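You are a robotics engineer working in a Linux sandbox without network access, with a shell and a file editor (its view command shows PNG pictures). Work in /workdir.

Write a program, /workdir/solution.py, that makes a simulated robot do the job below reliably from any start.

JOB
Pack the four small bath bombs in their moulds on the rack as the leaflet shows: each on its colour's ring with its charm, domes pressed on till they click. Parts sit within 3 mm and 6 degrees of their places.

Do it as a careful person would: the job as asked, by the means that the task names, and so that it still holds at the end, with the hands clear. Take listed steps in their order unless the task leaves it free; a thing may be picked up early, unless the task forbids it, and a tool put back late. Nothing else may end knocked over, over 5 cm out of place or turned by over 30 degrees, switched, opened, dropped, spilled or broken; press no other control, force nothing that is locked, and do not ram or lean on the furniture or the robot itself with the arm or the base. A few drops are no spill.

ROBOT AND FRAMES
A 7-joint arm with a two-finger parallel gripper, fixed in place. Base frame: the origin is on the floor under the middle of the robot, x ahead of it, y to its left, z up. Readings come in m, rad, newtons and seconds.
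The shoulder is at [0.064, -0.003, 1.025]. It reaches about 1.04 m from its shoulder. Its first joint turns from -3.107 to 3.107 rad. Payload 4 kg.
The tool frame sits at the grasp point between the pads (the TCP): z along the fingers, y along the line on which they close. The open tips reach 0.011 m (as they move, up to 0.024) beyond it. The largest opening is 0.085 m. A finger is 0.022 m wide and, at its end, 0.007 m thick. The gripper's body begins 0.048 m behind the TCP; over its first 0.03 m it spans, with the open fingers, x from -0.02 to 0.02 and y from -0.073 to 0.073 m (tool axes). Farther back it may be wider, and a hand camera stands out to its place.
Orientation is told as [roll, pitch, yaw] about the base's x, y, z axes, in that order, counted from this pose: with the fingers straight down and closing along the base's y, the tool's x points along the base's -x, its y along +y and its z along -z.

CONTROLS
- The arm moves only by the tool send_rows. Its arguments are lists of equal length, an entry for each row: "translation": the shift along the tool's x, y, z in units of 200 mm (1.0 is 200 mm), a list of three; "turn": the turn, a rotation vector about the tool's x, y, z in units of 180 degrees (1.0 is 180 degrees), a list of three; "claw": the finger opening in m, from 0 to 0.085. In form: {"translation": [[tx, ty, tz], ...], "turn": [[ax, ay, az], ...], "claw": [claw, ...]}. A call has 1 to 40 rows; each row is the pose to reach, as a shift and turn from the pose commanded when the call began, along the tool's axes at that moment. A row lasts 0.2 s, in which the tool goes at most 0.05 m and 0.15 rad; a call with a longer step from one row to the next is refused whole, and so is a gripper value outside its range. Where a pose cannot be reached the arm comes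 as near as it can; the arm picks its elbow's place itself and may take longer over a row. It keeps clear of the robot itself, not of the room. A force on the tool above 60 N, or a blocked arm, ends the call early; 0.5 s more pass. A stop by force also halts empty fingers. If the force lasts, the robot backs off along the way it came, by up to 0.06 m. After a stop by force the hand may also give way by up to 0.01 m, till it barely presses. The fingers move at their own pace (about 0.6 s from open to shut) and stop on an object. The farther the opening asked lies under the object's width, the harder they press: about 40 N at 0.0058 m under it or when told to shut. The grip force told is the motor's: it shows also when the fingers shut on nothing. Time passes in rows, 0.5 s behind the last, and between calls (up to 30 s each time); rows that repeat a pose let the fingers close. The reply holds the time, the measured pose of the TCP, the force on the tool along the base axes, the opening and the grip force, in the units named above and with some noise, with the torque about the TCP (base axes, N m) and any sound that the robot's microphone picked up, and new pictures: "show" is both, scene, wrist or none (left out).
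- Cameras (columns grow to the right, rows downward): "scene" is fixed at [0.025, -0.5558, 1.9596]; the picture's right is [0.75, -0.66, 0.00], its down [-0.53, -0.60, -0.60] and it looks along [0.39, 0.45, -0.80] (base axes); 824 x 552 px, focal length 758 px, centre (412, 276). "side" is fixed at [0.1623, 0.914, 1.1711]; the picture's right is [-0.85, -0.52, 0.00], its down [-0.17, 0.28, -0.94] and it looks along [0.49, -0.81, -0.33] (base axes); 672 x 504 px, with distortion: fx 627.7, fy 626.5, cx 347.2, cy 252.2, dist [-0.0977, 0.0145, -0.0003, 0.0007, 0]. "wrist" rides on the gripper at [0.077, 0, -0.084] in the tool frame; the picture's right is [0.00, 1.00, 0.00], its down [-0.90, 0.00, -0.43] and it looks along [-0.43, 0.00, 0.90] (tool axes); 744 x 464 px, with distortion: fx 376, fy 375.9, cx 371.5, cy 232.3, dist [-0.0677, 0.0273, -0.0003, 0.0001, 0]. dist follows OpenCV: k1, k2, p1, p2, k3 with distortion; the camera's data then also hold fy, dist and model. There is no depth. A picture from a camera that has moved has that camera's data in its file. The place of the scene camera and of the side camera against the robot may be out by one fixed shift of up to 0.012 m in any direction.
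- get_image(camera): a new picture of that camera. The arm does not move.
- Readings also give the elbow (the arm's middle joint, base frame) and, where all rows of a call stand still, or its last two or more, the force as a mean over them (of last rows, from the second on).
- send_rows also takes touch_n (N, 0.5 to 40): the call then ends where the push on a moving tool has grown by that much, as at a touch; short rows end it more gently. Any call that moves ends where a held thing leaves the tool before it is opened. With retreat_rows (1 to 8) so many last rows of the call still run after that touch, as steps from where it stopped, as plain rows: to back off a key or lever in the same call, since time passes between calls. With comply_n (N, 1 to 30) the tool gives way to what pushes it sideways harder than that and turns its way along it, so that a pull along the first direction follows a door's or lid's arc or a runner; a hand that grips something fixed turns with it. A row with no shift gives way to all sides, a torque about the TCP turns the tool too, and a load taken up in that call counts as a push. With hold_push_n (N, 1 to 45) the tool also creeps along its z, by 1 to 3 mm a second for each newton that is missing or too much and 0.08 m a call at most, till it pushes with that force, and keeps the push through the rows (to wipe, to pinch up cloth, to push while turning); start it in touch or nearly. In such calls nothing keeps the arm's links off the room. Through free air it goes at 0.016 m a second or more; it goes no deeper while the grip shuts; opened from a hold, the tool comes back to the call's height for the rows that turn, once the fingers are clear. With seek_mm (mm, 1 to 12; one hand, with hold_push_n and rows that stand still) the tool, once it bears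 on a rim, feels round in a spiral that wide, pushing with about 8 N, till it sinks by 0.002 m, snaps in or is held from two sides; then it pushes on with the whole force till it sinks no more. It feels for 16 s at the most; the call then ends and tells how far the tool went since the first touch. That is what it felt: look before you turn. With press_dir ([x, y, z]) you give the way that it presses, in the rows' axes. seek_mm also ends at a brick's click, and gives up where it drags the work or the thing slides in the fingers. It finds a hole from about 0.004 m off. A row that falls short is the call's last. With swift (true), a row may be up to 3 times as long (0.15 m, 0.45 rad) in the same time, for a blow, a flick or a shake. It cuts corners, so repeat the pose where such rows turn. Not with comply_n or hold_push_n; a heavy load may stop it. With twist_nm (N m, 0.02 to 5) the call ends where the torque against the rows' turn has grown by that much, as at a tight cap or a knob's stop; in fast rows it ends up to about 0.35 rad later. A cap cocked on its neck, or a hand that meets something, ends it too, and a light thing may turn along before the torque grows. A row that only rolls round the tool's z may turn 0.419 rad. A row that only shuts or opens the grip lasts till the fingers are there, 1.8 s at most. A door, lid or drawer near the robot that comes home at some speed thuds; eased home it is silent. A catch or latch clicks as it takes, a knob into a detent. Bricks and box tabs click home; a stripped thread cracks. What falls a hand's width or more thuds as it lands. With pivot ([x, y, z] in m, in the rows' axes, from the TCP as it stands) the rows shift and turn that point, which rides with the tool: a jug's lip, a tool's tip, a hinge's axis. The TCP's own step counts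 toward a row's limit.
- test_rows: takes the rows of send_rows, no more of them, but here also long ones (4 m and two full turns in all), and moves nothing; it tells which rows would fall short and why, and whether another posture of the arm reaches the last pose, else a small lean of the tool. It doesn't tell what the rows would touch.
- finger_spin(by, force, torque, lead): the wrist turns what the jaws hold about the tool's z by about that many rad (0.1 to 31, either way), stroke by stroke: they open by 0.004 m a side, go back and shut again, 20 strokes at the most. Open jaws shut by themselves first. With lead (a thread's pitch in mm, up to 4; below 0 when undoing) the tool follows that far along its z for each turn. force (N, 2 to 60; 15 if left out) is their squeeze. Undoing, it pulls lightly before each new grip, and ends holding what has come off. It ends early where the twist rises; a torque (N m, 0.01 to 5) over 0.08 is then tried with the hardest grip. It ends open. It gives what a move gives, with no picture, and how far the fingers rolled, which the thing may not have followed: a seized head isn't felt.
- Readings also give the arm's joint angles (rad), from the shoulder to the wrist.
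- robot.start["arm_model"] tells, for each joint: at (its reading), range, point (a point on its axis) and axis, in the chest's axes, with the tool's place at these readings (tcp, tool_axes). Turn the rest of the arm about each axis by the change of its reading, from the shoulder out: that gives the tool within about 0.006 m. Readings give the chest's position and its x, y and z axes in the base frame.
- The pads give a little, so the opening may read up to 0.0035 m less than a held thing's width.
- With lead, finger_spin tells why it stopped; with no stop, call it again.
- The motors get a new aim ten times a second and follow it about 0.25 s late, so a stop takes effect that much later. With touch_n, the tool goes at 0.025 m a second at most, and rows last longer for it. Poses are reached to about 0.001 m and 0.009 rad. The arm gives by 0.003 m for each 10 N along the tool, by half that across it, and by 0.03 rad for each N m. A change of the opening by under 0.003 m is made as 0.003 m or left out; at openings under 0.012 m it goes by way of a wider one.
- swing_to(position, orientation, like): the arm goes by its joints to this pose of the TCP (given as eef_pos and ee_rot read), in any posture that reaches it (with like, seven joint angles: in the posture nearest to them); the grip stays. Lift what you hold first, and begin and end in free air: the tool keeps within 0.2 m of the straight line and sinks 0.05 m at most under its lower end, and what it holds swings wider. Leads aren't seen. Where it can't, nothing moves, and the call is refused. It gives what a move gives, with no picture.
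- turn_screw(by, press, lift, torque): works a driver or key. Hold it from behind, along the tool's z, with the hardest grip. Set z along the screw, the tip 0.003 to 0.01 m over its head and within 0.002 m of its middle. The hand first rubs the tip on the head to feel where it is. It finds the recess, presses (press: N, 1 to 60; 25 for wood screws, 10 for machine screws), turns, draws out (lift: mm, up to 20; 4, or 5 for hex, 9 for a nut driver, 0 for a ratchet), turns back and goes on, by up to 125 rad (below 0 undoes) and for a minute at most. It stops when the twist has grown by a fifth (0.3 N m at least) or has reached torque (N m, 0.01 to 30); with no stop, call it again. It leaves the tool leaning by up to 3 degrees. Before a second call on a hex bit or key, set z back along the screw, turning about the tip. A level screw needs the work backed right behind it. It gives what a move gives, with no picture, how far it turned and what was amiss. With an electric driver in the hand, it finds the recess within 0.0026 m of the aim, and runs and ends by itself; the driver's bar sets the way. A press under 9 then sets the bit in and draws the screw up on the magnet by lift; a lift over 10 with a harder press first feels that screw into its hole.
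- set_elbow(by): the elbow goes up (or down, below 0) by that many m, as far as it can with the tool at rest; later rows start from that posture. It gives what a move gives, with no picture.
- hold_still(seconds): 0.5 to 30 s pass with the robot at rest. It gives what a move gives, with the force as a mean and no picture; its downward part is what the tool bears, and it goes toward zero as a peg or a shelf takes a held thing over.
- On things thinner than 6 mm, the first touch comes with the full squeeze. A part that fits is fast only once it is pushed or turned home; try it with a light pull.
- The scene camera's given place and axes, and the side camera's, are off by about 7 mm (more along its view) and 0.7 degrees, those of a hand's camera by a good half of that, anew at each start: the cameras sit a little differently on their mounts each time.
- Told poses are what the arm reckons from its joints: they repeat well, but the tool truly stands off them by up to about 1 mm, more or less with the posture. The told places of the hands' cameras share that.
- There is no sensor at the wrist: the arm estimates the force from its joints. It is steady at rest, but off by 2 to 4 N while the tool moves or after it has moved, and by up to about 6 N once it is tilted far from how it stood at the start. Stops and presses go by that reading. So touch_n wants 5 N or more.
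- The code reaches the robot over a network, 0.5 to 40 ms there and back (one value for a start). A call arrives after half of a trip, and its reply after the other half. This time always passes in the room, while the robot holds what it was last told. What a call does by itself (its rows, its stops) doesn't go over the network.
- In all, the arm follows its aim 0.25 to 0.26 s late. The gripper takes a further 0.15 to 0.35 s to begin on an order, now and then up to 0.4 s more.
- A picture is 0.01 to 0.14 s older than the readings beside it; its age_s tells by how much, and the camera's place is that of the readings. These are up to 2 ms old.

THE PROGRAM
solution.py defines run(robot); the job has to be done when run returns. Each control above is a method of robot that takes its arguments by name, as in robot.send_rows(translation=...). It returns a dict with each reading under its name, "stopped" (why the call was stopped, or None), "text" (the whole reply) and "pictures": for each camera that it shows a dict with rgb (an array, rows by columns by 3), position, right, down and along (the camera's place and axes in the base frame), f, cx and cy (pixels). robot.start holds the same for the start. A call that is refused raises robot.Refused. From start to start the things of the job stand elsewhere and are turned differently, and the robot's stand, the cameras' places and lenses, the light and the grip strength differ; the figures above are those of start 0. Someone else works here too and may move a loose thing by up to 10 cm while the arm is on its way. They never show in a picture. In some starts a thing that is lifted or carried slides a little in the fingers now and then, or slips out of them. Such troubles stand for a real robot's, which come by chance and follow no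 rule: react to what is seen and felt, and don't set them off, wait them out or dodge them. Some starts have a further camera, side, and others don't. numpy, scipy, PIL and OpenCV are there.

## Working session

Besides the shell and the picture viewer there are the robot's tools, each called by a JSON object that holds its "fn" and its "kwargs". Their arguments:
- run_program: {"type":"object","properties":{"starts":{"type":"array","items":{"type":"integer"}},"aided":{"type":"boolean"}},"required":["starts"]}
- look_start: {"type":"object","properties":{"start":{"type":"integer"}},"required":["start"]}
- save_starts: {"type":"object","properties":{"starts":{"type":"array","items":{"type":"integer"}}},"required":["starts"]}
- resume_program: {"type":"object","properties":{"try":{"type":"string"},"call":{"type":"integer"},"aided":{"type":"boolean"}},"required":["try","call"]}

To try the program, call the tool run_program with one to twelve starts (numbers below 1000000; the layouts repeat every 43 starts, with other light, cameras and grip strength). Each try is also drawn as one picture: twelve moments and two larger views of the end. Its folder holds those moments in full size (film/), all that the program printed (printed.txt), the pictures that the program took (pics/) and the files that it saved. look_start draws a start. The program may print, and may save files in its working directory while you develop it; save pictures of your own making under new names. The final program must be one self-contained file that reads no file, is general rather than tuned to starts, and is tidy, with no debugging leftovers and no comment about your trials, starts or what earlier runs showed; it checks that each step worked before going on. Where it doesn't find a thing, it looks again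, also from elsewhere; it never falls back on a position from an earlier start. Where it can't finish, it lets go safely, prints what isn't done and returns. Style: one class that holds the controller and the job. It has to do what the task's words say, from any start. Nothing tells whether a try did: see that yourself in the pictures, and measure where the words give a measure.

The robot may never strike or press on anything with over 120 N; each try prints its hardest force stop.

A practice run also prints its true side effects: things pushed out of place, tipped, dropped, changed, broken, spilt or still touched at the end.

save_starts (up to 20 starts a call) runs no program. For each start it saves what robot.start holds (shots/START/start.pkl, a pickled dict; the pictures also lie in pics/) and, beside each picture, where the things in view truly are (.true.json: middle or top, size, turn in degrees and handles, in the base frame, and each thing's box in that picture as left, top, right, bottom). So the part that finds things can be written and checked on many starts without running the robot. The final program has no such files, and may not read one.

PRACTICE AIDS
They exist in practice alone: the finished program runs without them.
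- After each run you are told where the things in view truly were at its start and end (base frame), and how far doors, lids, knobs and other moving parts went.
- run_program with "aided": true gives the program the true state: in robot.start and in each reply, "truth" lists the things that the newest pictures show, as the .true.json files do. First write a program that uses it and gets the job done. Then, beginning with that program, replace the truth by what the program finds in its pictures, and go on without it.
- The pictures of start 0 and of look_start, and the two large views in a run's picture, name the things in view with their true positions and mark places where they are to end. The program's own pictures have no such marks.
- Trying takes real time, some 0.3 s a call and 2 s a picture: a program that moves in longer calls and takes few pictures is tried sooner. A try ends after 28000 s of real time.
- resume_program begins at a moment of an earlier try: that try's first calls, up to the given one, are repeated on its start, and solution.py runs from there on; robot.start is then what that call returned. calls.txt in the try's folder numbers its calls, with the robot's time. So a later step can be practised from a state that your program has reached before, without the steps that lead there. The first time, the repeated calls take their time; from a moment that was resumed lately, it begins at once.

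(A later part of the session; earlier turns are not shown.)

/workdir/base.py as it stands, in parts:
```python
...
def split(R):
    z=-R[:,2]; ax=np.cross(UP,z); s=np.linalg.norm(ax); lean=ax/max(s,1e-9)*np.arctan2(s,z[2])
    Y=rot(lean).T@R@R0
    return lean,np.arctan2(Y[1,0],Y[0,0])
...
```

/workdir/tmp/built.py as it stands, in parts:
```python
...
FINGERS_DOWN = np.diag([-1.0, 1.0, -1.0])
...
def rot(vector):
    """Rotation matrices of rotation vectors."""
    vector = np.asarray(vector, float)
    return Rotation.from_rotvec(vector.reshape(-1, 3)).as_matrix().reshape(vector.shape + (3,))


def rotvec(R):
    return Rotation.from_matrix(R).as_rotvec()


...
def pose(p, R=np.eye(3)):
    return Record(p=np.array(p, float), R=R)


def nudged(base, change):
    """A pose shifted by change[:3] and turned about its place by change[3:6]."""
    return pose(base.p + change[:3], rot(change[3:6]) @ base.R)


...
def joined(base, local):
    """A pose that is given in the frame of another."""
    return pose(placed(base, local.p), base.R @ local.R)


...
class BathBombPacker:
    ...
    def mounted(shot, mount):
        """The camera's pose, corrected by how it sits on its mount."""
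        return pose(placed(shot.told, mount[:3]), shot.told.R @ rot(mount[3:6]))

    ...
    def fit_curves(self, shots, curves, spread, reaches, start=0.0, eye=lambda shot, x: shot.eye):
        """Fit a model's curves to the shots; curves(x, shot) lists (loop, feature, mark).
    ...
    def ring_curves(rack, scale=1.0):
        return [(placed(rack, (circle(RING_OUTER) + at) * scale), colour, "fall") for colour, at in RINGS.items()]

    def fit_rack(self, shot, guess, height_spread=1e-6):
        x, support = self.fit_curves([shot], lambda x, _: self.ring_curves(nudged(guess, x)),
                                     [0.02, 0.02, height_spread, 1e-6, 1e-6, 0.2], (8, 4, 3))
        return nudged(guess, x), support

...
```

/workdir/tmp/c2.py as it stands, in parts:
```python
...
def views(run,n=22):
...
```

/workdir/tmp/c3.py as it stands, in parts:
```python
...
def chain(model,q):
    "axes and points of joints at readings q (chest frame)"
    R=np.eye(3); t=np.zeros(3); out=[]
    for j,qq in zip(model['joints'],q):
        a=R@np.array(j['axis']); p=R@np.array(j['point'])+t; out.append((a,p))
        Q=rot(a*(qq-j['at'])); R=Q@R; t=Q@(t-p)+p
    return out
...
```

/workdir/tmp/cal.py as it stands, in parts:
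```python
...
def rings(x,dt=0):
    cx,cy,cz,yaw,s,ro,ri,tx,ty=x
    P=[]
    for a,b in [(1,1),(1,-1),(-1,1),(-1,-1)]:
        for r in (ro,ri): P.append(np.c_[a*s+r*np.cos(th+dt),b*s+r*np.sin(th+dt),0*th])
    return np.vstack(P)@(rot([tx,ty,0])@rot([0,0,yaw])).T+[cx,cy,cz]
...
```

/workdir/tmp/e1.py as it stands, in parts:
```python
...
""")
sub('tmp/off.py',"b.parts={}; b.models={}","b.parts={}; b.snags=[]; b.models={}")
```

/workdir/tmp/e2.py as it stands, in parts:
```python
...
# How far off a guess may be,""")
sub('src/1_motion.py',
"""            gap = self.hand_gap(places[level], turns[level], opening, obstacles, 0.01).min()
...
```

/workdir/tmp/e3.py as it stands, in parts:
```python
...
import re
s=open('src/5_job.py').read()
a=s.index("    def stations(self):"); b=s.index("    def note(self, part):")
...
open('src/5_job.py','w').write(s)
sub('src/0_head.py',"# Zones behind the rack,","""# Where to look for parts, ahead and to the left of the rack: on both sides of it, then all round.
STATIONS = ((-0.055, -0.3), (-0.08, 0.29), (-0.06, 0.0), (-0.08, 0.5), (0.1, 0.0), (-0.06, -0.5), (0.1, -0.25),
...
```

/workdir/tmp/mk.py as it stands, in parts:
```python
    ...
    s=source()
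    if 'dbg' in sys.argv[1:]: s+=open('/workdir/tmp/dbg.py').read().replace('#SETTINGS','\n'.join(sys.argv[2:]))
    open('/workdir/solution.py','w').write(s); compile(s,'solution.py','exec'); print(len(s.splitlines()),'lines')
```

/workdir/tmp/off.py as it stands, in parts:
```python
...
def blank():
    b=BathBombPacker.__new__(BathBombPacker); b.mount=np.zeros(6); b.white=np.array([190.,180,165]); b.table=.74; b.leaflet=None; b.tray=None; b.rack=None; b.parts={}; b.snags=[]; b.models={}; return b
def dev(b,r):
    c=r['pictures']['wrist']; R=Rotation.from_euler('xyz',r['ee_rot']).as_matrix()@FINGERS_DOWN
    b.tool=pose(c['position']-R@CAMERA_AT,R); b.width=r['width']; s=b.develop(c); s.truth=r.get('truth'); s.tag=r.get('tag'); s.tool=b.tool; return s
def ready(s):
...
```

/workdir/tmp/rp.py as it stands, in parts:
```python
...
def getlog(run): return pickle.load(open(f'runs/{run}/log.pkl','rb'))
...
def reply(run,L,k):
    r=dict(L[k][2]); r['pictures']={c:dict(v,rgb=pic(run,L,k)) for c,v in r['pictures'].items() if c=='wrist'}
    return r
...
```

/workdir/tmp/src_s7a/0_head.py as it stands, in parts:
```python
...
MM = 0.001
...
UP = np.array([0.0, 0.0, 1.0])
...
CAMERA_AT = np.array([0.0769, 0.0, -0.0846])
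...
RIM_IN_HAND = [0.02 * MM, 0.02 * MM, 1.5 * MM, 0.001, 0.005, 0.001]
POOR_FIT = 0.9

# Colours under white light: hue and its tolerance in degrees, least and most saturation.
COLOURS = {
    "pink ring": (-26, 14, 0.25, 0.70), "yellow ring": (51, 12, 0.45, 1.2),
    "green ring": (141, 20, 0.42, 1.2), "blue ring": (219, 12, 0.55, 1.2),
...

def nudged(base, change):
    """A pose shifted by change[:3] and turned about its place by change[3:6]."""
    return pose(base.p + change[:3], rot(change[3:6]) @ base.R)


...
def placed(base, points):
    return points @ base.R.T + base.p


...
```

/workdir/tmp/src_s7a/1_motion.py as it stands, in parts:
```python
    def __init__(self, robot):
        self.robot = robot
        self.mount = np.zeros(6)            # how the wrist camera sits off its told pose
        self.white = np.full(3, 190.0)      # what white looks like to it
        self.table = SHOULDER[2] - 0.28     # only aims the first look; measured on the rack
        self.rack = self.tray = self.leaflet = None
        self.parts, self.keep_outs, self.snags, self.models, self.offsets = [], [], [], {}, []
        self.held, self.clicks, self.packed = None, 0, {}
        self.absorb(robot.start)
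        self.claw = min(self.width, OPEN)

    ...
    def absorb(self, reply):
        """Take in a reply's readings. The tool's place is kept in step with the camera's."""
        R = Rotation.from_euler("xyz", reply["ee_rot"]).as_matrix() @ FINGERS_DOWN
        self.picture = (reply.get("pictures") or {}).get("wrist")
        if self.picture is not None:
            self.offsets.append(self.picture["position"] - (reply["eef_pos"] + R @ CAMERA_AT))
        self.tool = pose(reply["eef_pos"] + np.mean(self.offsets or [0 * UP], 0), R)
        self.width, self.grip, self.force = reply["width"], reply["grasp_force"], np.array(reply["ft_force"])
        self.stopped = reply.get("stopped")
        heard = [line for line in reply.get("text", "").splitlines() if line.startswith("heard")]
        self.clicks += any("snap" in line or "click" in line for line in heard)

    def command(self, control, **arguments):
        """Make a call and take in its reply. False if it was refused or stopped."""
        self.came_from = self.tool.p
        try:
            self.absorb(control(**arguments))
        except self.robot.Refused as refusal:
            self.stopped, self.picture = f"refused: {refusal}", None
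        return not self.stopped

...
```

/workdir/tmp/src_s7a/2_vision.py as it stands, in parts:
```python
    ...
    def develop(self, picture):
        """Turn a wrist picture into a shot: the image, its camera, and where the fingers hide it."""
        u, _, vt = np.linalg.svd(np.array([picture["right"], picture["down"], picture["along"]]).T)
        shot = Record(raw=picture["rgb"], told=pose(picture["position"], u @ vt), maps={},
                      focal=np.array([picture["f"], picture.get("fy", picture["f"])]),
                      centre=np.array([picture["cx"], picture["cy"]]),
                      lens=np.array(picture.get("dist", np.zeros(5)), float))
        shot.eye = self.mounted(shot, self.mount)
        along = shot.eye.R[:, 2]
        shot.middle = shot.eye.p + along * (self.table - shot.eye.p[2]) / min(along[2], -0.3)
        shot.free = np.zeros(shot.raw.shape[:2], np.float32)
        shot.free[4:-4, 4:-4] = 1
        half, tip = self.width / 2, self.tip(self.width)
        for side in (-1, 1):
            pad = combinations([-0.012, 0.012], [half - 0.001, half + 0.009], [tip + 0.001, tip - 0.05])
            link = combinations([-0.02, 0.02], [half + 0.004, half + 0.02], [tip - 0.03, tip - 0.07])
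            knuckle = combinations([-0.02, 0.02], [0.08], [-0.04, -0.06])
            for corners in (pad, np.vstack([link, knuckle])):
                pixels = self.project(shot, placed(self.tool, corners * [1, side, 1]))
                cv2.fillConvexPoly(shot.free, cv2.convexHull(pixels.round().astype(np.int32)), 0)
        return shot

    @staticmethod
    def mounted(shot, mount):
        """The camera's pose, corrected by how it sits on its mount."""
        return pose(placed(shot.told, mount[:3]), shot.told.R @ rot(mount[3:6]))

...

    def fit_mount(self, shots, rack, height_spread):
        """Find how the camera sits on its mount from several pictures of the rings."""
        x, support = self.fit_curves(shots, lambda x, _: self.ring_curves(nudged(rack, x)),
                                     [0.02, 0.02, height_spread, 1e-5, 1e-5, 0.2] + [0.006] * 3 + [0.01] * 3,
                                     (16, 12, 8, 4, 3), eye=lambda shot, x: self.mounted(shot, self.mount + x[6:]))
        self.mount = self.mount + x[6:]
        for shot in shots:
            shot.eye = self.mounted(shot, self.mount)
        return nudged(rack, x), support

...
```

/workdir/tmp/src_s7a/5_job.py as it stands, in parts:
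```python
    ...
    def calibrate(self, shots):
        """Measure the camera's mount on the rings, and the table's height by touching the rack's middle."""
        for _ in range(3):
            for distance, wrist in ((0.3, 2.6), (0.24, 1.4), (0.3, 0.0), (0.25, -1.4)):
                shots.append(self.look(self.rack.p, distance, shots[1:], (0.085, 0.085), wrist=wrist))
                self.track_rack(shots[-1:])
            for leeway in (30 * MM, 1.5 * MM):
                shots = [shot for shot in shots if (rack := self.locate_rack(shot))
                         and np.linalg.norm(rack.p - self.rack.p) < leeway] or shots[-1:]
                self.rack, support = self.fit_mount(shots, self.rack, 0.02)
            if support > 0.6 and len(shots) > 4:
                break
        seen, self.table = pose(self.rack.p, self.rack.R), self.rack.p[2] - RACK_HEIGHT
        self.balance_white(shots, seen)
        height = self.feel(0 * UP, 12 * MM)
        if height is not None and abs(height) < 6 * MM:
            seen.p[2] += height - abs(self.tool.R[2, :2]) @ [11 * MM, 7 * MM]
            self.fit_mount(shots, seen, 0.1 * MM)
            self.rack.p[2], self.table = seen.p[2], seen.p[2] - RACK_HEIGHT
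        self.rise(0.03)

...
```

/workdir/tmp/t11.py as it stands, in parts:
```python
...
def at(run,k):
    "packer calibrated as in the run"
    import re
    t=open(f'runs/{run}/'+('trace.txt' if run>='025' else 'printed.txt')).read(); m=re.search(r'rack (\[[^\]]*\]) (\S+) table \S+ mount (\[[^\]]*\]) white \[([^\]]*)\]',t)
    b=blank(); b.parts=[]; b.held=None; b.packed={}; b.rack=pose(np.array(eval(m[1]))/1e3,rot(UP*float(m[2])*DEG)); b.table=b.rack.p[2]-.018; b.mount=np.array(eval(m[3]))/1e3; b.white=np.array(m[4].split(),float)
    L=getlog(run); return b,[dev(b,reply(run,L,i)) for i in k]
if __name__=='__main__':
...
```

```bash
cd /workdir; python - <<'E'
from tmp.ed import sub
sub('tmp/c3.py',"""    for j,qq in zip(model['joints'],q):
        a=R@np.array(j['axis']); p=R@np.array(j['point'])+t; out.append((a,p))
        Q=rot(a*(qq-j['at']));""","""    for ax,pt,at_,qq in zip(model['axis'],model['point'],model['at'],q):
        a=R@np.array(ax); p=R@np.array(pt)+t; out.append((a,p))
        Q=rot(a*(qq-at_));""")
E
python -m tmp.c3 027_start119 027_start64 027_start101
python - <<'E'
from tmp.rp import *
for run in ('027_start119','027_start64'):
  L=getlog(run)
  for k in range(4,30):
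    n,kw,r=L[k]
    if n!='send_rows': continue
    R0=Rotation.from_euler('xyz',L[k-1][2]['ee_rot']).as_matrix()@FINGERS_DOWN; R1=Rotation.from_euler('xyz',r['ee_rot']).as_matrix()@FINGERS_DOWN
    g=np.array(L[k-1][2]['eef_pos'])+R0@np.array(kw['translation'][-1])*.2; G=R0@rot(np.array(kw['turn'][-1])*np.pi)
    T=np.array(kw['translation'])*200; 
    print(k,len(T),round(r['time']-L[k-1][2]['time'],1),np.round((r['eef_pos']-g)*1e3,1),np.round(rotvec(R1@G.T)*1e3,1),'last step',np.round(R0@(T[-2]-T[max(-len(T),-3)]),0))
E
```

```text
027_start119 age 0.11604545454545456
  cal 6 rms 0.633 rack [706.9  48.7 759. ] mount [  0.2  -4.4 -10.6  -2.   -1.1   0.2] joints [ 0. -0. -0.  0.  0.  0. -0.]
  cal 6 rms 0.203 rack [705.5  49.1 758.7] mount [ -0.1  -3.8 -10.6  -0.   -0.4  -0.1] joints [-0.1 -1.5 -2.7  2.1  3.3  0.3  0. ]
  cal 6 rms 0.203 rack [705.6  48.2 758.6] mount [ -0.1  -3.8 -10.5   0.2  -0.6   0.1] joints [-1.5 -1.5 -2.9  2.1  3.4  0.1  0.3]
  all 22 rms 0.714 rack [707.   48.8 758.9] mount [ -0.1  -4.  -10.9  -0.4   0.6  -1.9] joints [ 0.  0. -0.  0.  0.  0.  0.]
  all 22 rms 0.286 rack [705.5  49.2 757.9] mount [ -0.4  -3.6 -10.4   1.    0.1   1.7] joints [ 0.1 -0.4 -3.   1.6  3.8  0.2  0.6]
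  all 22 rms 0.286 rack [705.4  50.2 757.9] mount [  0.5  -3.6 -10.4   1.   -4.1  10.7] joints [ 1.5 -0.4 -3.   1.6  3.8  0.2 10.6]
027_start64 age 0.041636363636363645
  cal 6 rms 0.227 rack [665.9 -52.4 758.1] mount [ 1.2 -2.8  3.  -0.3 -2.5  0.6] joints [-0.  0. -0.  0. -0. -0. -0.]
  cal 6 rms 0.179 rack [665.6 -52.3 757.5] mount [ 1.4 -2.4  3.1  0.6 -3.2 -1.3] joints [ 0.   0.7 -0.2  1.1 -0.4 -1.   0.1]
  cal 6 rms 0.179 rack [665.6 -51.7 757.5] mount [ 1.5 -2.4  3.2  0.7 -3.8 -0.3] joints [ 1.   0.7 -0.2  1.1 -0.4 -1.1  1.3]
  all 22 rms 0.323 rack [665.9 -52.3 758.2] mount [ 1.4 -2.2  3.2  1.5 -3.2  1.2] joints [-0.  0. -0.  0. -0.  0. -0.]
  all 22 rms 0.294 rack [665.8 -51.8 757.9] mount [ 1.3 -2.1  3.   1.4 -3.1  0.7] joints [-0.   1.3 -0.7 -0.4 -0.4  0.2 -0.2]
  all 22 rms 0.294 rack [665.7 -52.6 757.9] mount [ 1.1 -2.1  3.   1.4 -2.  -1.6] joints [-1.5  1.3 -0.7 -0.4 -0.4  0.2 -2.7]
027_start101 age 0.031045454545454553
  cal 6 rms 0.305 rack [668.1  -3.5 758.5] mount [-2.3 -0.8  6.8 -1.9  1.9  2.5] joints [ 0. -0. -0.  0. -0. -0. -0.]
  cal 6 rms 0.282 rack [668.5  -2.9 758.1] mount [-2.4 -0.6  7.2 -0.5  1.7  1.6] joints [ 0.  -0.3 -1.4  0.3  0.2 -1.3  0. ]
  cal 6 rms 0.282 rack [668.5  -2.8 758.1] mount [-2.4 -0.6  7.3 -0.4  1.5  2. ] joints [ 0.2 -0.3 -1.5  0.4  0.2 -1.5  0.5]
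  all 22 rms 0.389 rack [668.2  -3.4 758.5] mount [-2.2 -0.7  7.  -1.8  1.4  2.9] joints [-0.  0.  0.  0. -0. -0.  0.]
  all 22 rms 0.353 rack [668.1  -3.7 758.4] mount [-2.2 -0.7  6.9 -2.2  1.6  1.9] joints [-0.   0.4  0.7  0.4 -0.8 -0.5 -0.1]
  all 22 rms 0.352 rack [668.1  -3.8 758.4] mount [-2.3 -0.7  6.9 -2.2  2.2  0.6] joints [-0.1  0.5  0.7  0.4 -0.8 -0.5 -1.6]
4 7 1.9 [ 0.2 -0.3 -0.4] [ 3.2  2.8 -2.1] last step [0. 0. 0.]
5 13 4.8 [-0.3 -0.4  0.2] [-1.3 -1.  -1.6] last step [0. 0. 0.]
6 13 3.2 [ 0.3 -0.1  0.4] [-0.5 -6.1  3.2] last step [0. 0. 0.]
7 19 4.4 [-0.6  0.3 -0.7] [2.  5.  1.6] last step [0. 0. 0.]
8 19 4.8 [ 0.9  0.  -0.4] [-8.2  2.8 -1.5] last step [0. 0. 0.]
9 10 5.1 [-0.3  0.3  0.6] [ 7.  -2.   0.2] last step [0. 0. 0.]
10 3 1.6 [ 0.3 -0.   0.2] [-2.  0. -2.] last step [ -0.   0. -10.]
11 13 2.7 [-0.4 -0.2  9. ] [-0. -0. -2.] last step [-0.  0. -2.]
12 3 1.7 [ 0.7 -0.4 -0.2] [-2. -1. -0.] last step [ 0.  0. 15.]
13 17 4.7 [0.1 0.1 0.1] [1.7 2.9 5. ] last step [0. 0. 0.]
14 25 5.5 [ 0.3 -0.3 -0.5] [-1.6  2.3 -0.7] last step [0. 0. 0.]
15 28 9.5 [-0.2  0.1  1.3] [ 2.8 -6.7 -0.4] last step [0. 0. 0.]
16 10 2.6 [ 0.5 -0.1 -0.2] [-0.6  0.4 -2.7] last step [0. 0. 0.]
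17 14 6.7 [ 0.2 -0.2  0.1] [-2.5  3.1  1. ] last step [0. 0. 0.]
18 18 4.2 [-0.  -0.2  0.1] [ 2.  -0.1  0.6] last step [0. 0. 0.]
19 10 3.2 [-0.3  0.3  0. ] [-1.4  0.3  1.8] last step [0. 0. 0.]
20 9 2.3 [ 0.4  0.3 -1.2] [-2.1  2.1  1.8] last step [ 0. -0. -5.]
21 3 1.7 [ 0.  -0.2  1.5] [ 7.8 -6.7  0. ] last step [0. 0. 0.]
22 37 7.9 [ 0.9  0.3 -1.9] [-7.5  2.1 -4.3] last step [0. 0. 0.]
23 6 1.9 [-0.3 -0.1 -0.1] [-0.6  0.9  3.5] last step [ 0. -0. -5.]
24 8 2.1 [ 0.5 -0.2  2.5] [ 2.9  3.3 -5.5] last step [ 0.  0. -2.]
25 3 1.9 [0.1 0.  0. ] [0.4 2.  0. ] last step [0. 0. 0.]
26 6 1.7 [ 0.2  0.5 -2.1] [ 1.2 -4.3  2. ] last step [ 0. -0.  8.]
27 10 3.0 [-0.4 -0.5  0. ] [-3.7 -3.5  0.4] last step [0. 0. 0.]
28 11 2.8 [-0.1  0.4  0.5] [0.9 3.7 2.1] last step [0. 0. 0.]
29 15 3.7 [-0.5 -0.8 -1. ] [ 4.6 -0.4 -1.2] last step [0. 0. 0.]
4 7 2.0 [ 0.2 -0.4  0.1] [2.  5.4 4.1] last step [0. 0. 0.]
5 16 5.5 [-0.1  0.3  0. ] [-2.2 -4.3 -3.5] last step [0. 0. 0.]
6 13 3.2 [0.1 0.2 0.8] [ 4.1 -2.6  2.9] last step [0. 0. 0.]
7 19 4.5 [-0.5  0.  -0.6] [-0.9  4.4  2.2] last step [0. 0. 0.]
8 17 4.0 [0.2 0.4 0.5] [-0.3 -2.3  0.1] last step [0. 0. 0.]
9 10 4.3 [ 0.3 -0.8 -0.8] [ 1.   4.  -1.8] last step [0. 0. 0.]
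10 2 1.6 [ 0.2 -0.1  0.1] [ 0. -0. -0.] last step [0. 0. 0.]
11 13 2.3 [ 0.1  0.2 11.4] [-1.  0. -0.] last step [-0.  0. -2.]
12 3 1.7 [-0.4  0.6  0.3] [ 1. -2. -0.] last step [ 0. -0. 15.]
13 16 4.6 [-0.1 -0.1 -0.2] [-0.5  0.  -0.4] last step [0. 0. 0.]
14 10 2.6 [-0.2 -0.1  0.3] [-2.1  6.3  1.2] last step [0. 0. 0.]
15 27 9.1 [1.3 0.6 0.9] [ 3.1 -5.7 -3.7] last step [0. 0. 0.]
16 11 2.8 [ 0.4 -0.8  0.2] [-0.2 -0.4  5.4] last step [0. 0. 0.]
17 14 6.5 [-1.1  0.3  0.3] [-0.5 -4.2 -3.8] last step [0. 0. 0.]
18 8 2.2 [-0.   0.4 -0.5] [-0.4  6.5  0.5] last step [0. 0. 0.]
19 14 4.0 [ 0.4 -0.4  0.8] [-0.5 -2.6  1.8] last step [0. 0. 0.]
20 9 2.4 [-0.7 -0.2 -0.9] [-0.5 -2.6  1.8] last step [-0.  0. -5.]
21 3 2.3 [0.1 0.  0.2] [0. 0. 0.] last step [0. 0. 0.]
22 40 8.5 [ 0.7 -0.1 -0.7] [ 0.2  3.8 -5.7] last step [-0. -0. -1.]
23 7 2.1 [-0.  -0.6  0.1] [-1.2  2.4  0. ] last step [-0.  0. -4.]
24 2 0.9 [ 1.  -0.3  0.4] [ 4.6 -6.   0.1] last step [0. 0. 0.]
25 2 1.0 [-0.5  0.3  0.3] [-0.5  1.7  0. ] last step [0. 0. 0.]
26 8 2.1 [0.2 0.  2.4] [1.  0.3 1. ] last step [ 0. -0. -2.]
27 3 1.9 [0.  0.1 0.1] [-0.7  0.7 -1. ] last step [0. 0. 0.]
28 6 1.8 [-0.6  0.  -2.9] [-0. -0.  0.] last step [0. 0. 8.]
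29 17 4.4 [ 0.9  0.1 -0. ] [-3.9 -1.7  5.8] last step [0. 0. 0.]
```

```bash
cd /workdir; cat > tmp/c4.py <<'E'
# held-out scatter with joint offsets at several priors
from tmp.c3 import *
def prep(G,L):
    for s in G:
        r=L[s.k][2]; ch=chain(L[0][2]['arm_model'],r['joint angles']); s.tw=np.array([np.append(np.cross(p+np.array(r['chest position']),a),a) for a,p in ch])
def eye(b,s,m):
    d=m[6:]@s.tw; return joined(pose(d[:3],rot(d[3:])),b.mounted(s,m[:6]))
def cal(b,G,sj):
    m0=np.append(b.mount,np.zeros(7))
    x,sup=b.fit_curves(G,lambda x,_:b.ring_curves(nudged(b.rack,x)),[.02,.02,1e-4,1e-5,1e-5,.2]+[.006]*3+[.01]*3+[sj]*7,(8,4,3),eye=lambda s,x:eye(b,s,m0+x[6:]))
    return m0+x[6:],nudged(b.rack,x)
for run in [r.split('/')[-1] for g in sys.argv[1:] for r in sorted(glob.glob('runs/'+g))]:
    try: b,G,k0=views(run,26)
    except Exception as e: print(run,e); continue
    L=getlog(run); prep(G,L); C=[s for s in G if s.k<k0][:5]; H=[s for s in G if s.k>k0]
    if len(H)<8 or len(C)<5: print(run,'few'); continue
    o=[]
    for sj in (1e-7,.0003,.0006,.0015):
        m,rack=cal(b,C,sj); P=[]
        for s in H:
            s.eye=eye(b,s,m); P.append(b.fit_rack(s,rack)[0].p[:2]-rack.p[:2])
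        e=np.linalg.norm(P,axis=1)*1e3; o+=[np.sqrt(np.mean(e**2)),e.max()]
    print(run,np.round(o,2),np.round(m[6:]*1e3,1),flush=True)
E
(python -m tmp.c4 '027_*' '026_*' > tmp/o1.txt 2>&1 &) ; python -m tmp.c4 '025_*' > tmp/o2.txt 2>&1; sleep 45; cat tmp/o1.txt tmp/o2.txt
```

```text
027_start101 [0.34 0.85 0.32 0.94 0.34 0.92 0.52 1.22] [ 0.  -0.6 -1.3  0.8  0.5 -1.6  0.1]
027_start112 [0.29 0.52 0.3  0.89 0.34 1.12 0.38 1.27] [ 0.   0.2  0.2  0.6  1.1 -0.4  0. ]
027_start119 [1.45 4.8  0.72 2.24 0.31 0.67 0.52 1.31] [ 0.1  0.1 -3.6  2.8  4.6 -1.2  0.3]
027_start61 [0.36 0.6  0.31 0.52 0.32 0.61 0.35 0.71] [-0.   1.8  0.1 -0.6 -0.2 -0.5  0. ]
027_start62 [0.28 0.46 0.24 0.56 0.31 0.66 0.43 0.94] [ 0.  -0.1 -1.   1.1  0.1 -1.9  0.1]
027_start64 [0.38 0.73 0.32 0.58 0.31 0.58 0.3  0.56] [-0.   0.9 -0.4  0.5 -0.5 -1.   0. ]
026_start101 [0.37 0.91 0.38 1.06 0.39 1.04 0.54 1.35] [ 0.  -0.6 -1.4  0.7  0.7 -1.6  0.1]
026_start107 [0.32 0.6  0.33 0.65 0.35 0.66 0.37 0.59] [ 0.  -0.2  0.2  1.   0.5 -0.8  0.1]
026_start109 [0.65 1.36 0.56 1.36 0.54 1.67 0.78 1.92] [ 0.   1.6 -0.6  1.4 -0.1 -1.7  0. ]
026_start112 [0.36 0.75 0.42 1.23 0.51 1.51 0.66 1.77] [ 0.1 -0.9 -1.1  1.2  1.7 -1.6  0.1]
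026_start119 [1.48 4.48 0.78 1.97 0.39 0.75 0.53 1.24] [ 0.1  0.1 -3.3  2.7  4.4 -1.   0.3]
026_start88 [0.35 0.79 0.41 0.92 0.48 1.03 0.53 1.12] [-0.  -0.4 -0.9 -0.5  0.4  0.8  0. ]
026_start91 [0.45 1.21 0.64 1.65 0.68 1.71 0.67 1.66] [-0.   1.6  0.2 -0.7 -1.  -0.2 -0.1]
026_start99 [0.65 0.98 0.38 0.68 0.39 0.7  0.51 0.88] [-0.  -0.5 -0.2 -0.1  0.5 -1.4 -0.1]
025_start117 [0.8  1.22 0.75 1.37 0.99 1.7  1.23 1.92] [-0.  -0.1 -0.3 -1.2 -0.8 -1.  -0. ]
025_start118 [0.26 0.49 0.28 0.5  0.34 0.62 0.4  0.92] [-0.   1.1 -1.1  0.4  0.3 -1.4  0. ]
025_start119 [1.29 2.07 1.15 1.94 1.17 1.91 1.27 1.9 ] [-0.   0.1  0.5  1.1 -0.2  0.3  0.1]
025_start120 few
025_start121 [0.44 0.68 0.4  0.64 0.56 1.31 0.72 1.77] [ 0.  -0.5 -3.6  1.1  1.6  0.1  0.1]
025_start122 [0.35 0.77 0.37 0.78 0.43 0.96 0.5  1.18] [-0.   0.2 -0.2 -1.  -0.9 -0.3  0. ]
025_start123 [0.68 1.15 0.59 0.99 0.65 1.09 0.84 1.71] [ 0.   1.5 -2.  -1.1  0.7 -1.4  0.2]
025_start125 few
025_start126 [0.3  0.55 0.33 0.79 0.42 1.21 0.49 1.46] [ 0.  -0.2 -1.2 -0.4 -0.9 -0.7  0. ]
025_start127 [0.5  1.14 0.4  0.86 0.42 0.97 0.44 1.06] [-0.   1.  -0.4  0.7 -1.2 -0.7  0. ]
```

```bash
cd /workdir; python - <<'E'
from tmp.ed import sub
sub('src/0_head.py','''def nudged(base, change):''','''def motion(change):
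    """The pose of a shift by change[:3] and a turn by change[3:6]."""
    return pose(change[:3], rot(change[3:6]))


def nudged(base, change):''')
sub('src/1_motion.py','''        self.mount = np.zeros(6)            # how the wrist camera sits off its told pose
''','''        self.errors = np.zeros(13)          # how the wrist camera sits off its mount, and the joints off their readings
''')
sub('src/1_motion.py','''        self.tool = pose(reply["eef_pos"] + np.mean(self.offsets or [0 * UP], 0), R)
''','''        self.twists = self.joint_twists(reply["joint angles"], np.array(reply["chest position"]))
        self.tool = joined(motion(self.errors[6:] @ self.twists),
                           pose(reply["eef_pos"] + np.mean(self.offsets or [0 * UP], 0), R))
''')
sub('src/1_motion.py','''    def command(self, control, **arguments):''','''    def joint_twists(self, angles, chest):
        """For each joint, the motion in the base frame that turning it on would give the hand, per radian."""
        model, link, twists = self.robot.start["arm_model"], pose(chest), []
        for point, axis, turned in zip(np.array(model["point"]), np.array(model["axis"]), np.subtract(angles, model["at"])):
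            twists.append(np.append(np.cross(placed(link, point), link.R @ axis), link.R @ axis))
            link = joined(link, pose(point - rot(axis * turned) @ point, rot(axis * turned)))
        return np.array(twists)

    def command(self, control, **arguments):''')
sub('src/2_vision.py','''told=pose(picture["position"], u @ vt), maps={},''','''told=pose(picture["position"], u @ vt), twists=self.twists, maps={},''')
sub('src/2_vision.py','''shot.eye = self.mounted(shot, self.mount)
        along''','''shot.eye = self.true_eye(shot, self.errors)
        along''')
sub('src/2_vision.py','''    def mounted(shot, mount):
        """The camera's pose, corrected by how it sits on its mount."""
        return pose(placed(shot.told, mount[:3]), shot.told.R @ rot(mount[3:6]))''','''    def true_eye(shot, errors):
        """The camera's pose, corrected for these errors of its mount and of the joints."""
        return joined(motion(errors[6:] @ shot.twists), joined(shot.told, motion(errors[:6])))''')
sub('src/2_vision.py','''    def fit_mount(self, shots, rack, height_spread):
        """Find how the camera sits on its mount from several pictures of the rings."""
        x, support = self.fit_curves(shots, lambda x, _: self.ring_curves(nudged(rack, x)),
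                                     [0.02, 0.02, height_spread, 1e-5, 1e-5, 0.2] + [0.006] * 3 + [0.01] * 3,
                                     (16, 12, 8, 4, 3), eye=lambda shot, x: self.mounted(shot, self.mount + x[6:]))
        self.mount = self.mount + x[6:]
        for shot in shots:
            shot.eye = self.mounted(shot, self.mount)''','''    def fit_errors(self, shots, rack, height_spread):
        """Find the errors of the camera's mount and of the joints from several pictures of the rings."""
        x, support = self.fit_curves(shots, lambda x, _: self.ring_curves(nudged(rack, x)),
                                     [0.02, 0.02, height_spread, 1e-5, 1e-5, 0.2] + ERROR_SPREAD, (16, 12, 8, 4, 3),
                                     np.append(np.zeros(6), self.errors), lambda shot, x: self.true_eye(shot, x[6:]))
        self.errors = x[6:]
        for shot in shots:
            shot.eye = self.true_eye(shot, self.errors)''')
sub('src/0_head.py','''POOR_FIT = 0.9
''','''POOR_FIT = 0.9

# How far off the camera's mount may be, in place and turn, and the seven joints' readings.
ERROR_SPREAD = [6 * MM] * 3 + [0.01] * 3 + [0.0006] * 7
''')
sub('src/5_job.py','''        """Measure the camera's mount on the rings, and the table's height by touching the rack's middle."""
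        for _ in range(3):
            for distance, wrist in ((0.3, 2.6), (0.24, 1.4), (0.3, 0.0), (0.25, -1.4)):
''','''        """Measure the camera's errors on the rings, and the table's height by touching the rack's middle."""
        for _ in range(3):
            for distance, wrist in zip([0.3, 0.22] * 4, np.linspace(2.6, -2.3, 8)):
''')
sub('src/5_job.py','self.rack, support = self.fit_mount(shots, self.rack, 0.02)','self.rack, support = self.fit_errors(shots, self.rack, 0.02)')
sub('src/5_job.py','len(shots) > 4:','len(shots) > 6:')
sub('src/5_job.py','self.fit_mount(shots, seen, 0.1 * MM)','self.fit_errors(shots, seen, 0.1 * MM)')
s=open('tmp/dbg.py').read().replace('fit_mount','fit_errors').replace('s.mount','s.errors'); open('tmp/dbg.py','w').write(s)
sub('tmp/off.py','b.mount=np.zeros(6);','b.errors=np.zeros(13);')
sub('tmp/off.py',"    b.tool=pose(c['position']-R@CAMERA_AT,R);","    b.twists=b.joint_twists(r['joint angles'],np.array(r['chest position'])); b.tool=joined(motion(b.errors[6:]@b.twists),pose(c['position']-R@CAMERA_AT,R));")
sub('tmp/t11.py',"b.mount=np.array(eval(m[3]))/1e3;","b.errors=np.append(eval(m[3]),np.zeros(7))[:13]/1e3;")
sub('tmp/t11.py',"L=getlog(run); return b,","L=getlog(run); b.robot=Record(start=L[0][2]); return b,")
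E
grep -n "mount" src/*.py; python -m tmp.mk dbg "LAST='cup'" && python -m tmp.smoke 027_start119 100 | tail -5; rm -f trace.txt log.pkl
```

```text
src/0_head.py:83:# How far off the camera's mount may be, in place and turn, and the seven joints' readings.
src/1_motion.py:3:        self.errors = np.zeros(13)          # how the wrist camera sits off its mount, and the joints off their readings
src/2_vision.py:27:        """The camera's pose, corrected for these errors of its mount and of the joints."""
src/2_vision.py:162:        """Find the errors of the camera's mount and of the joints from several pictures of the rings."""
1802 lines

EVENTS
  6    15   home
packed 0 calls 9 pics 6 time 24.4
```

{"fn": "run_program", "kwargs": {"starts": [119,117,109,123,91], "aided": true}}

```text
start 119: the program ran to its end; ended at 275 s after 93 calls; force stops 0; side effects: none; picture: runs/028_start119/film.png
truly, at the start (base frame, m): mould rack middle [0.705, 0.05, 0.749], turned -90.0 degrees; mould cup middle [0.619, -0.11, 0.758], turned -90.0 degrees; small pink bath ball middle [0.661, 0.273, 0.767], turned -90.0 degrees; red heart charm middle [0.574, 0.432, 0.759], turned -125.0 degrees; mould cup middle [0.594, -0.188, 0.758], turned 160.0 degrees; small yellow bath ball middle [0.661, 0.421, 0.767], turned -90.0 degrees; purple flower charm middle [0.595, 0.276, 0.756], turned -90.0 degrees; mould cup middle [0.619, -0.284, 0.758], turned -90.0 degrees; small green bath ball middle [0.661, 0.199, 0.767], turned -90.0 degrees; orange star charm middle [0.662, 0.526, 0.748], turned 133.0 degrees; mould cup middle [0.619, -0.371, 0.758], turned -90.0 degrees; small blue bath ball middle [0.661, 0.347, 0.767], turned -90.0 degrees; teal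 fish charm middle [0.577, 0.221, 0.755], turned 144.0 degrees; mould dome middle [0.705, -0.11, 0.769], turned -90.0 degrees; mould dome middle [0.705, -0.197, 0.769], turned -90.0 degrees; mould dome middle [0.705, -0.284, 0.769], turned -90.0 degrees
truly, at the end (base frame, m): mould rack middle [0.662, 0.035, 0.749], turned -88.0 degrees; mould cup middle [0.706, -0.007, 0.765], turned -178.0 degrees; small pink bath ball middle [0.661, 0.273, 0.767], turned -90.0 degrees; red heart charm middle [0.574, 0.432, 0.759], turned -125.0 degrees; mould cup middle [0.704, 0.079, 0.765], turned 72.0 degrees; small yellow bath ball middle [0.661, 0.421, 0.767], turned -90.0 degrees; purple flower charm middle [0.595, 0.276, 0.756], turned -90.0 degrees; mould cup middle [0.62, -0.01, 0.765], turned -172.0 degrees; small green bath ball middle [0.661, 0.199, 0.767], turned -90.0 degrees; orange star charm middle [0.662, 0.526, 0.748], turned 133.0 degrees; mould cup middle [0.618, 0.076, 0.765], turned -177.0 degrees; small blue bath ball middle [0.661, 0.347, 0.767], turned -90.0 degrees; teal fish charm middle [0.577, 0.221, 0.755], turned 144.0 degrees; mould dome middle [0.705, -0.11, 0.769], turned -90.0 degrees; mould dome middle [0.705, -0.197, 0.769], turned -90.0 degrees; mould dome middle [0.705, -0.284, 0.769], turned -90.0 degrees
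Not done: ball on the pink ring, ball on the yellow ring, ball on the green ring, ball on the blue ring, charm on the pink ring, charm on the yellow ring, charm on the green ring, charm on the blue ring, dome on the pink ring, dome on the yellow ring, dome on the green ring, dome on the blue ring
EVENTS
 89   256   home
packed 4 calls 94 pics 49 time 274.9

start 117: the program ran to its end; ended at 246 s after 80 calls; force stops 0; side effects: none; picture: runs/028_start117/film.png
truly, at the start (base frame, m): mould rack middle [0.718, -0.052, 0.749], turned -86.0 degrees; mould cup middle [0.619, -0.21, 0.758], turned -90.0 degrees; small pink bath ball middle [0.661, 0.173, 0.767], turned -90.0 degrees; red heart charm middle [0.572, 0.264, 0.759], turned -163.0 degrees; mould cup middle [0.619, -0.297, 0.758], turned -90.0 degrees; small yellow bath ball middle [0.661, 0.321, 0.767], turned -90.0 degrees; purple flower charm middle [0.595, 0.176, 0.756], turned -90.0 degrees; mould cup middle [0.619, -0.384, 0.758], turned -90.0 degrees; small green bath ball middle [0.661, 0.099, 0.767], turned -90.0 degrees; orange star charm middle [0.598, 0.372, 0.748], turned -139.0 degrees; mould cup middle [0.611, -0.491, 0.758], turned 117.0 degrees; small blue bath ball middle [0.661, 0.247, 0.767], turned -90.0 degrees; teal fish charm middle [0.595, 0.108, 0.756], turned -90.0 degrees; mould dome middle [0.705, -0.21, 0.769], turned -90.0 degrees; mould dome middle [0.705, -0.297, 0.769], turned -90.0 degrees; mould dome middle [0.705, -0.384, 0.769], turned -90.0 degrees
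truly, at the end (base frame, m): mould rack middle [0.718, -0.052, 0.749], turned -86.0 degrees; mould cup middle [0.763, -0.092, 0.765], turned 94.0 degrees; small pink bath ball middle [0.661, 0.173, 0.767], turned -90.0 degrees; red heart charm middle [0.572, 0.264, 0.759], turned -163.0 degrees; mould cup middle [0.758, -0.006, 0.765], turned -85.0 degrees; small yellow bath ball middle [0.661, 0.321, 0.767], turned -90.0 degrees; purple flower charm middle [0.595, 0.176, 0.756], turned -90.0 degrees; mould cup middle [0.678, -0.097, 0.765], turned -175.0 degrees; small green bath ball middle [0.661, 0.099, 0.767], turned -90.0 degrees; orange star charm middle [0.598, 0.372, 0.748], turned -139.0 degrees; mould cup middle [0.672, -0.012, 0.765], turned -79.0 degrees; small blue bath ball middle [0.661, 0.247, 0.767], turned -90.0 degrees; teal fish charm middle [0.595, 0.108, 0.756], turned -90.0 degrees; mould dome middle [0.705, -0.21, 0.769], turned -90.0 degrees; mould dome middle [0.705, -0.297, 0.769], turned -90.0 degrees; mould dome middle [0.705, -0.384, 0.769], turned -90.0 degrees
Not done: ball on the pink ring, ball on the yellow ring, ball on the green ring, ball on the blue ring, charm on the pink ring, charm on the yellow ring, charm on the green ring, charm on the blue ring, dome on the pink ring, dome on the yellow ring, dome on the green ring, dome on the blue ring
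EVENTS
 60   179 stock [672.2,-12.2,739.6] tray [635.2,210.0,749.6]
 62   189 stock [663.0,-352.2,739.6] tray [635.2,210.0,749.6]
 76   233   home
packed 4 calls 81 pics 45 time 246.1

start 109: the program ran to its end; ended at 252 s after 85 calls; force stops 0; side effects: none; picture: runs/028_start109/film.png
truly, at the start (base frame, m): mould rack middle [0.536, -0.047, 0.749], turned -89.0 degrees; mould cup middle [0.469, -0.21, 0.758], turned -90.0 degrees; small pink bath ball middle [0.506, 0.171, 0.767], turned -89.0 degrees; red heart charm middle [0.438, 0.241, 0.756], turned -89.0 degrees; mould cup middle [0.469, -0.297, 0.758], turned -90.0 degrees; small yellow bath ball middle [0.503, 0.319, 0.767], turned -89.0 degrees; purple flower charm middle [0.44, 0.173, 0.756], turned -89.0 degrees; mould cup middle [0.467, -0.408, 0.758], turned 7.0 degrees; small green bath ball middle [0.507, 0.097, 0.767], turned -89.0 degrees; orange star charm middle [0.427, 0.345, 0.753], turned 170.0 degrees; mould cup middle [0.447, -0.493, 0.758], turned -155.0 degrees; small blue bath ball middle [0.504, 0.245, 0.767], turned -89.0 degrees; teal fish charm middle [0.424, 0.079, 0.754], turned -21.0 degrees; mould dome middle [0.555, -0.21, 0.769], turned -90.0 degrees; mould dome middle [0.555, -0.297, 0.769], turned -90.0 degrees; mould dome middle [0.555, -0.384, 0.769], turned -90.0 degrees
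truly, at the end (base frame, m): mould rack middle [0.536, -0.047, 0.749], turned -89.0 degrees; mould cup middle [0.58, -0.089, 0.765], turned 136.0 degrees; small pink bath ball middle [0.506, 0.171, 0.767], turned -89.0 degrees; red heart charm middle [0.438, 0.241, 0.756], turned -89.0 degrees; mould cup middle [0.579, -0.003, 0.765], turned -180.0 degrees; small yellow bath ball middle [0.503, 0.319, 0.767], turned -89.0 degrees; purple flower charm middle [0.44, 0.173, 0.756], turned -89.0 degrees; mould cup middle [0.494, -0.091, 0.765], turned -82.0 degrees; small green bath ball middle [0.507, 0.097, 0.767], turned -89.0 degrees; orange star charm middle [0.427, 0.345, 0.753], turned 170.0 degrees; mould cup middle [0.493, -0.004, 0.765], turned 116.0 degrees; small blue bath ball middle [0.504, 0.245, 0.767], turned -89.0 degrees; teal fish charm middle [0.424, 0.079, 0.754], turned -21.0 degrees; mould dome middle [0.555, -0.21, 0.769], turned -90.0 degrees; mould dome middle [0.555, -0.297, 0.769], turned -90.0 degrees; mould dome middle [0.555, -0.384, 0.769], turned -90.0 degrees
Not done: ball on the pink ring, ball on the yellow ring, ball on the green ring, ball on the blue ring, charm on the pink ring, charm on the yellow ring, charm on the green ring, charm on the blue ring, dome on the pink ring, dome on the yellow ring, dome on the green ring, dome on the blue ring
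EVENTS
 63   195   home
 81   245   home
packed 4 calls 86 pics 42 time 251.7

start 123: the program ran to its end; ended at 243 s after 83 calls; force stops 0; side effects: none; picture: runs/028_start123/film.png
truly, at the start (base frame, m): mould rack middle [0.655, 0.05, 0.749], turned -90.0 degrees; mould cup middle [0.557, -0.106, 0.758], turned -88.0 degrees; small pink bath ball middle [0.611, 0.273, 0.767], turned -90.0 degrees; red heart charm middle [0.527, 0.321, 0.755], turned -161.0 degrees; mould cup middle [0.56, -0.193, 0.758], turned -88.0 degrees; small yellow bath ball middle [0.611, 0.421, 0.767], turned -90.0 degrees; purple flower charm middle [0.545, 0.276, 0.756], turned -90.0 degrees; mould cup middle [0.562, -0.28, 0.758], turned -88.0 degrees; small green bath ball middle [0.611, 0.199, 0.767], turned -90.0 degrees; orange star charm middle [0.541, 0.448, 0.754], turned -97.0 degrees; mould cup middle [0.544, -0.381, 0.758], turned 111.0 degrees; small blue bath ball middle [0.611, 0.347, 0.767], turned -90.0 degrees; teal fish charm middle [0.521, 0.176, 0.759], turned 169.0 degrees; mould dome middle [0.643, -0.104, 0.769], turned -88.0 degrees; mould dome middle [0.646, -0.191, 0.769], turned -88.0 degrees; mould dome middle [0.648, -0.278, 0.769], turned -88.0 degrees
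truly, at the end (base frame, m): mould rack middle [0.655, 0.05, 0.749], turned -90.0 degrees; mould cup middle [0.698, 0.093, 0.765], turned 152.0 degrees; small pink bath ball middle [0.611, 0.273, 0.767], turned -90.0 degrees; red heart charm middle [0.527, 0.321, 0.755], turned -161.0 degrees; mould cup middle [0.698, 0.006, 0.765], turned -172.0 degrees; small yellow bath ball middle [0.611, 0.421, 0.767], turned -90.0 degrees; purple flower charm middle [0.545, 0.276, 0.756], turned -90.0 degrees; mould cup middle [0.612, 0.092, 0.765], turned -178.0 degrees; small green bath ball middle [0.611, 0.199, 0.767], turned -90.0 degrees; orange star charm middle [0.541, 0.448, 0.754], turned -97.0 degrees; mould cup middle [0.612, 0.007, 0.765], turned 21.0 degrees; small blue bath ball middle [0.611, 0.347, 0.767], turned -90.0 degrees; teal fish charm middle [0.521, 0.176, 0.759], turned 169.0 degrees; mould dome middle [0.643, -0.104, 0.769], turned -88.0 degrees; mould dome middle [0.646, -0.191, 0.769], turned -88.0 degrees; mould dome middle [0.648, -0.278, 0.769], turned -88.0 degrees
Not done: ball on the pink ring, ball on the yellow ring, ball on the green ring, ball on the blue ring, charm on the pink ring, charm on the yellow ring, charm on the green ring, charm on the blue ring, dome on the pink ring, dome on the yellow ring, dome on the green ring, dome on the blue ring
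EVENTS
 55   180   set down False [-0.8,0.7,4.8]
 79   234   home
packed 4 calls 84 pics 42 time 243.2

start 91: the program ran to its end; ended at 233 s after 78 calls; force stops 0; side effects: none; picture: runs/028_start91/film.png
truly, at the start (base frame, m): mould rack middle [0.605, 0.05, 0.749], turned -90.0 degrees; mould cup middle [0.519, -0.11, 0.758], turned -90.0 degrees; small pink bath ball middle [0.543, 0.276, 0.767], turned -92.0 degrees; red heart charm middle [0.516, 0.508, 0.748], turned 0.0 degrees; mould cup middle [0.519, -0.197, 0.758], turned -90.0 degrees; small yellow bath ball middle [0.548, 0.424, 0.767], turned -92.0 degrees; purple flower charm middle [0.477, 0.282, 0.756], turned -92.0 degrees; mould cup middle [0.519, -0.284, 0.758], turned -90.0 degrees; small green bath ball middle [0.54, 0.202, 0.767], turned -92.0 degrees; orange star charm middle [0.483, 0.418, 0.756], turned -92.0 degrees; mould cup middle [0.519, -0.371, 0.758], turned -90.0 degrees; small blue bath ball middle [0.546, 0.35, 0.767], turned -92.0 degrees; teal fish charm middle [0.472, 0.182, 0.755], turned 111.0 degrees; mould dome middle [0.605, -0.11, 0.769], turned -90.0 degrees; mould dome middle [0.605, -0.197, 0.769], turned -90.0 degrees; mould dome middle [0.605, -0.284, 0.769], turned -90.0 degrees
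truly, at the end (base frame, m): mould rack middle [0.605, 0.05, 0.749], turned -90.0 degrees; mould cup middle [0.649, 0.093, 0.765], turned 151.0 degrees; small pink bath ball middle [0.543, 0.276, 0.767], turned -92.0 degrees; red heart charm middle [0.516, 0.508, 0.748], turned 0.0 degrees; mould cup middle [0.648, 0.006, 0.765], turned 180.0 degrees; small yellow bath ball middle [0.548, 0.424, 0.767], turned -92.0 degrees; purple flower charm middle [0.477, 0.282, 0.756], turned -92.0 degrees; mould cup middle [0.563, 0.093, 0.765], turned -176.0 degrees; small green bath ball middle [0.54, 0.202, 0.767], turned -92.0 degrees; orange star charm middle [0.483, 0.418, 0.756], turned -92.0 degrees; mould cup middle [0.562, 0.007, 0.765], turned -180.0 degrees; small blue bath ball middle [0.546, 0.35, 0.767], turned -92.0 degrees; teal fish charm middle [0.472, 0.182, 0.755], turned 111.0 degrees; mould dome middle [0.605, -0.11, 0.769], turned -90.0 degrees; mould dome middle [0.605, -0.197, 0.769], turned -90.0 degrees; mould dome middle [0.605, -0.284, 0.769], turned -90.0 degrees
Not done: ball on the pink ring, ball on the yellow ring, ball on the green ring, ball on the blue ring, charm on the pink ring, charm on the yellow ring, charm on the green ring, charm on the blue ring, dome on the pink ring, dome on the yellow ring, dome on the green ring, dome on the blue ring
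EVENTS
 74   225   home
packed 4 calls 79 pics 41 time 233.2
```

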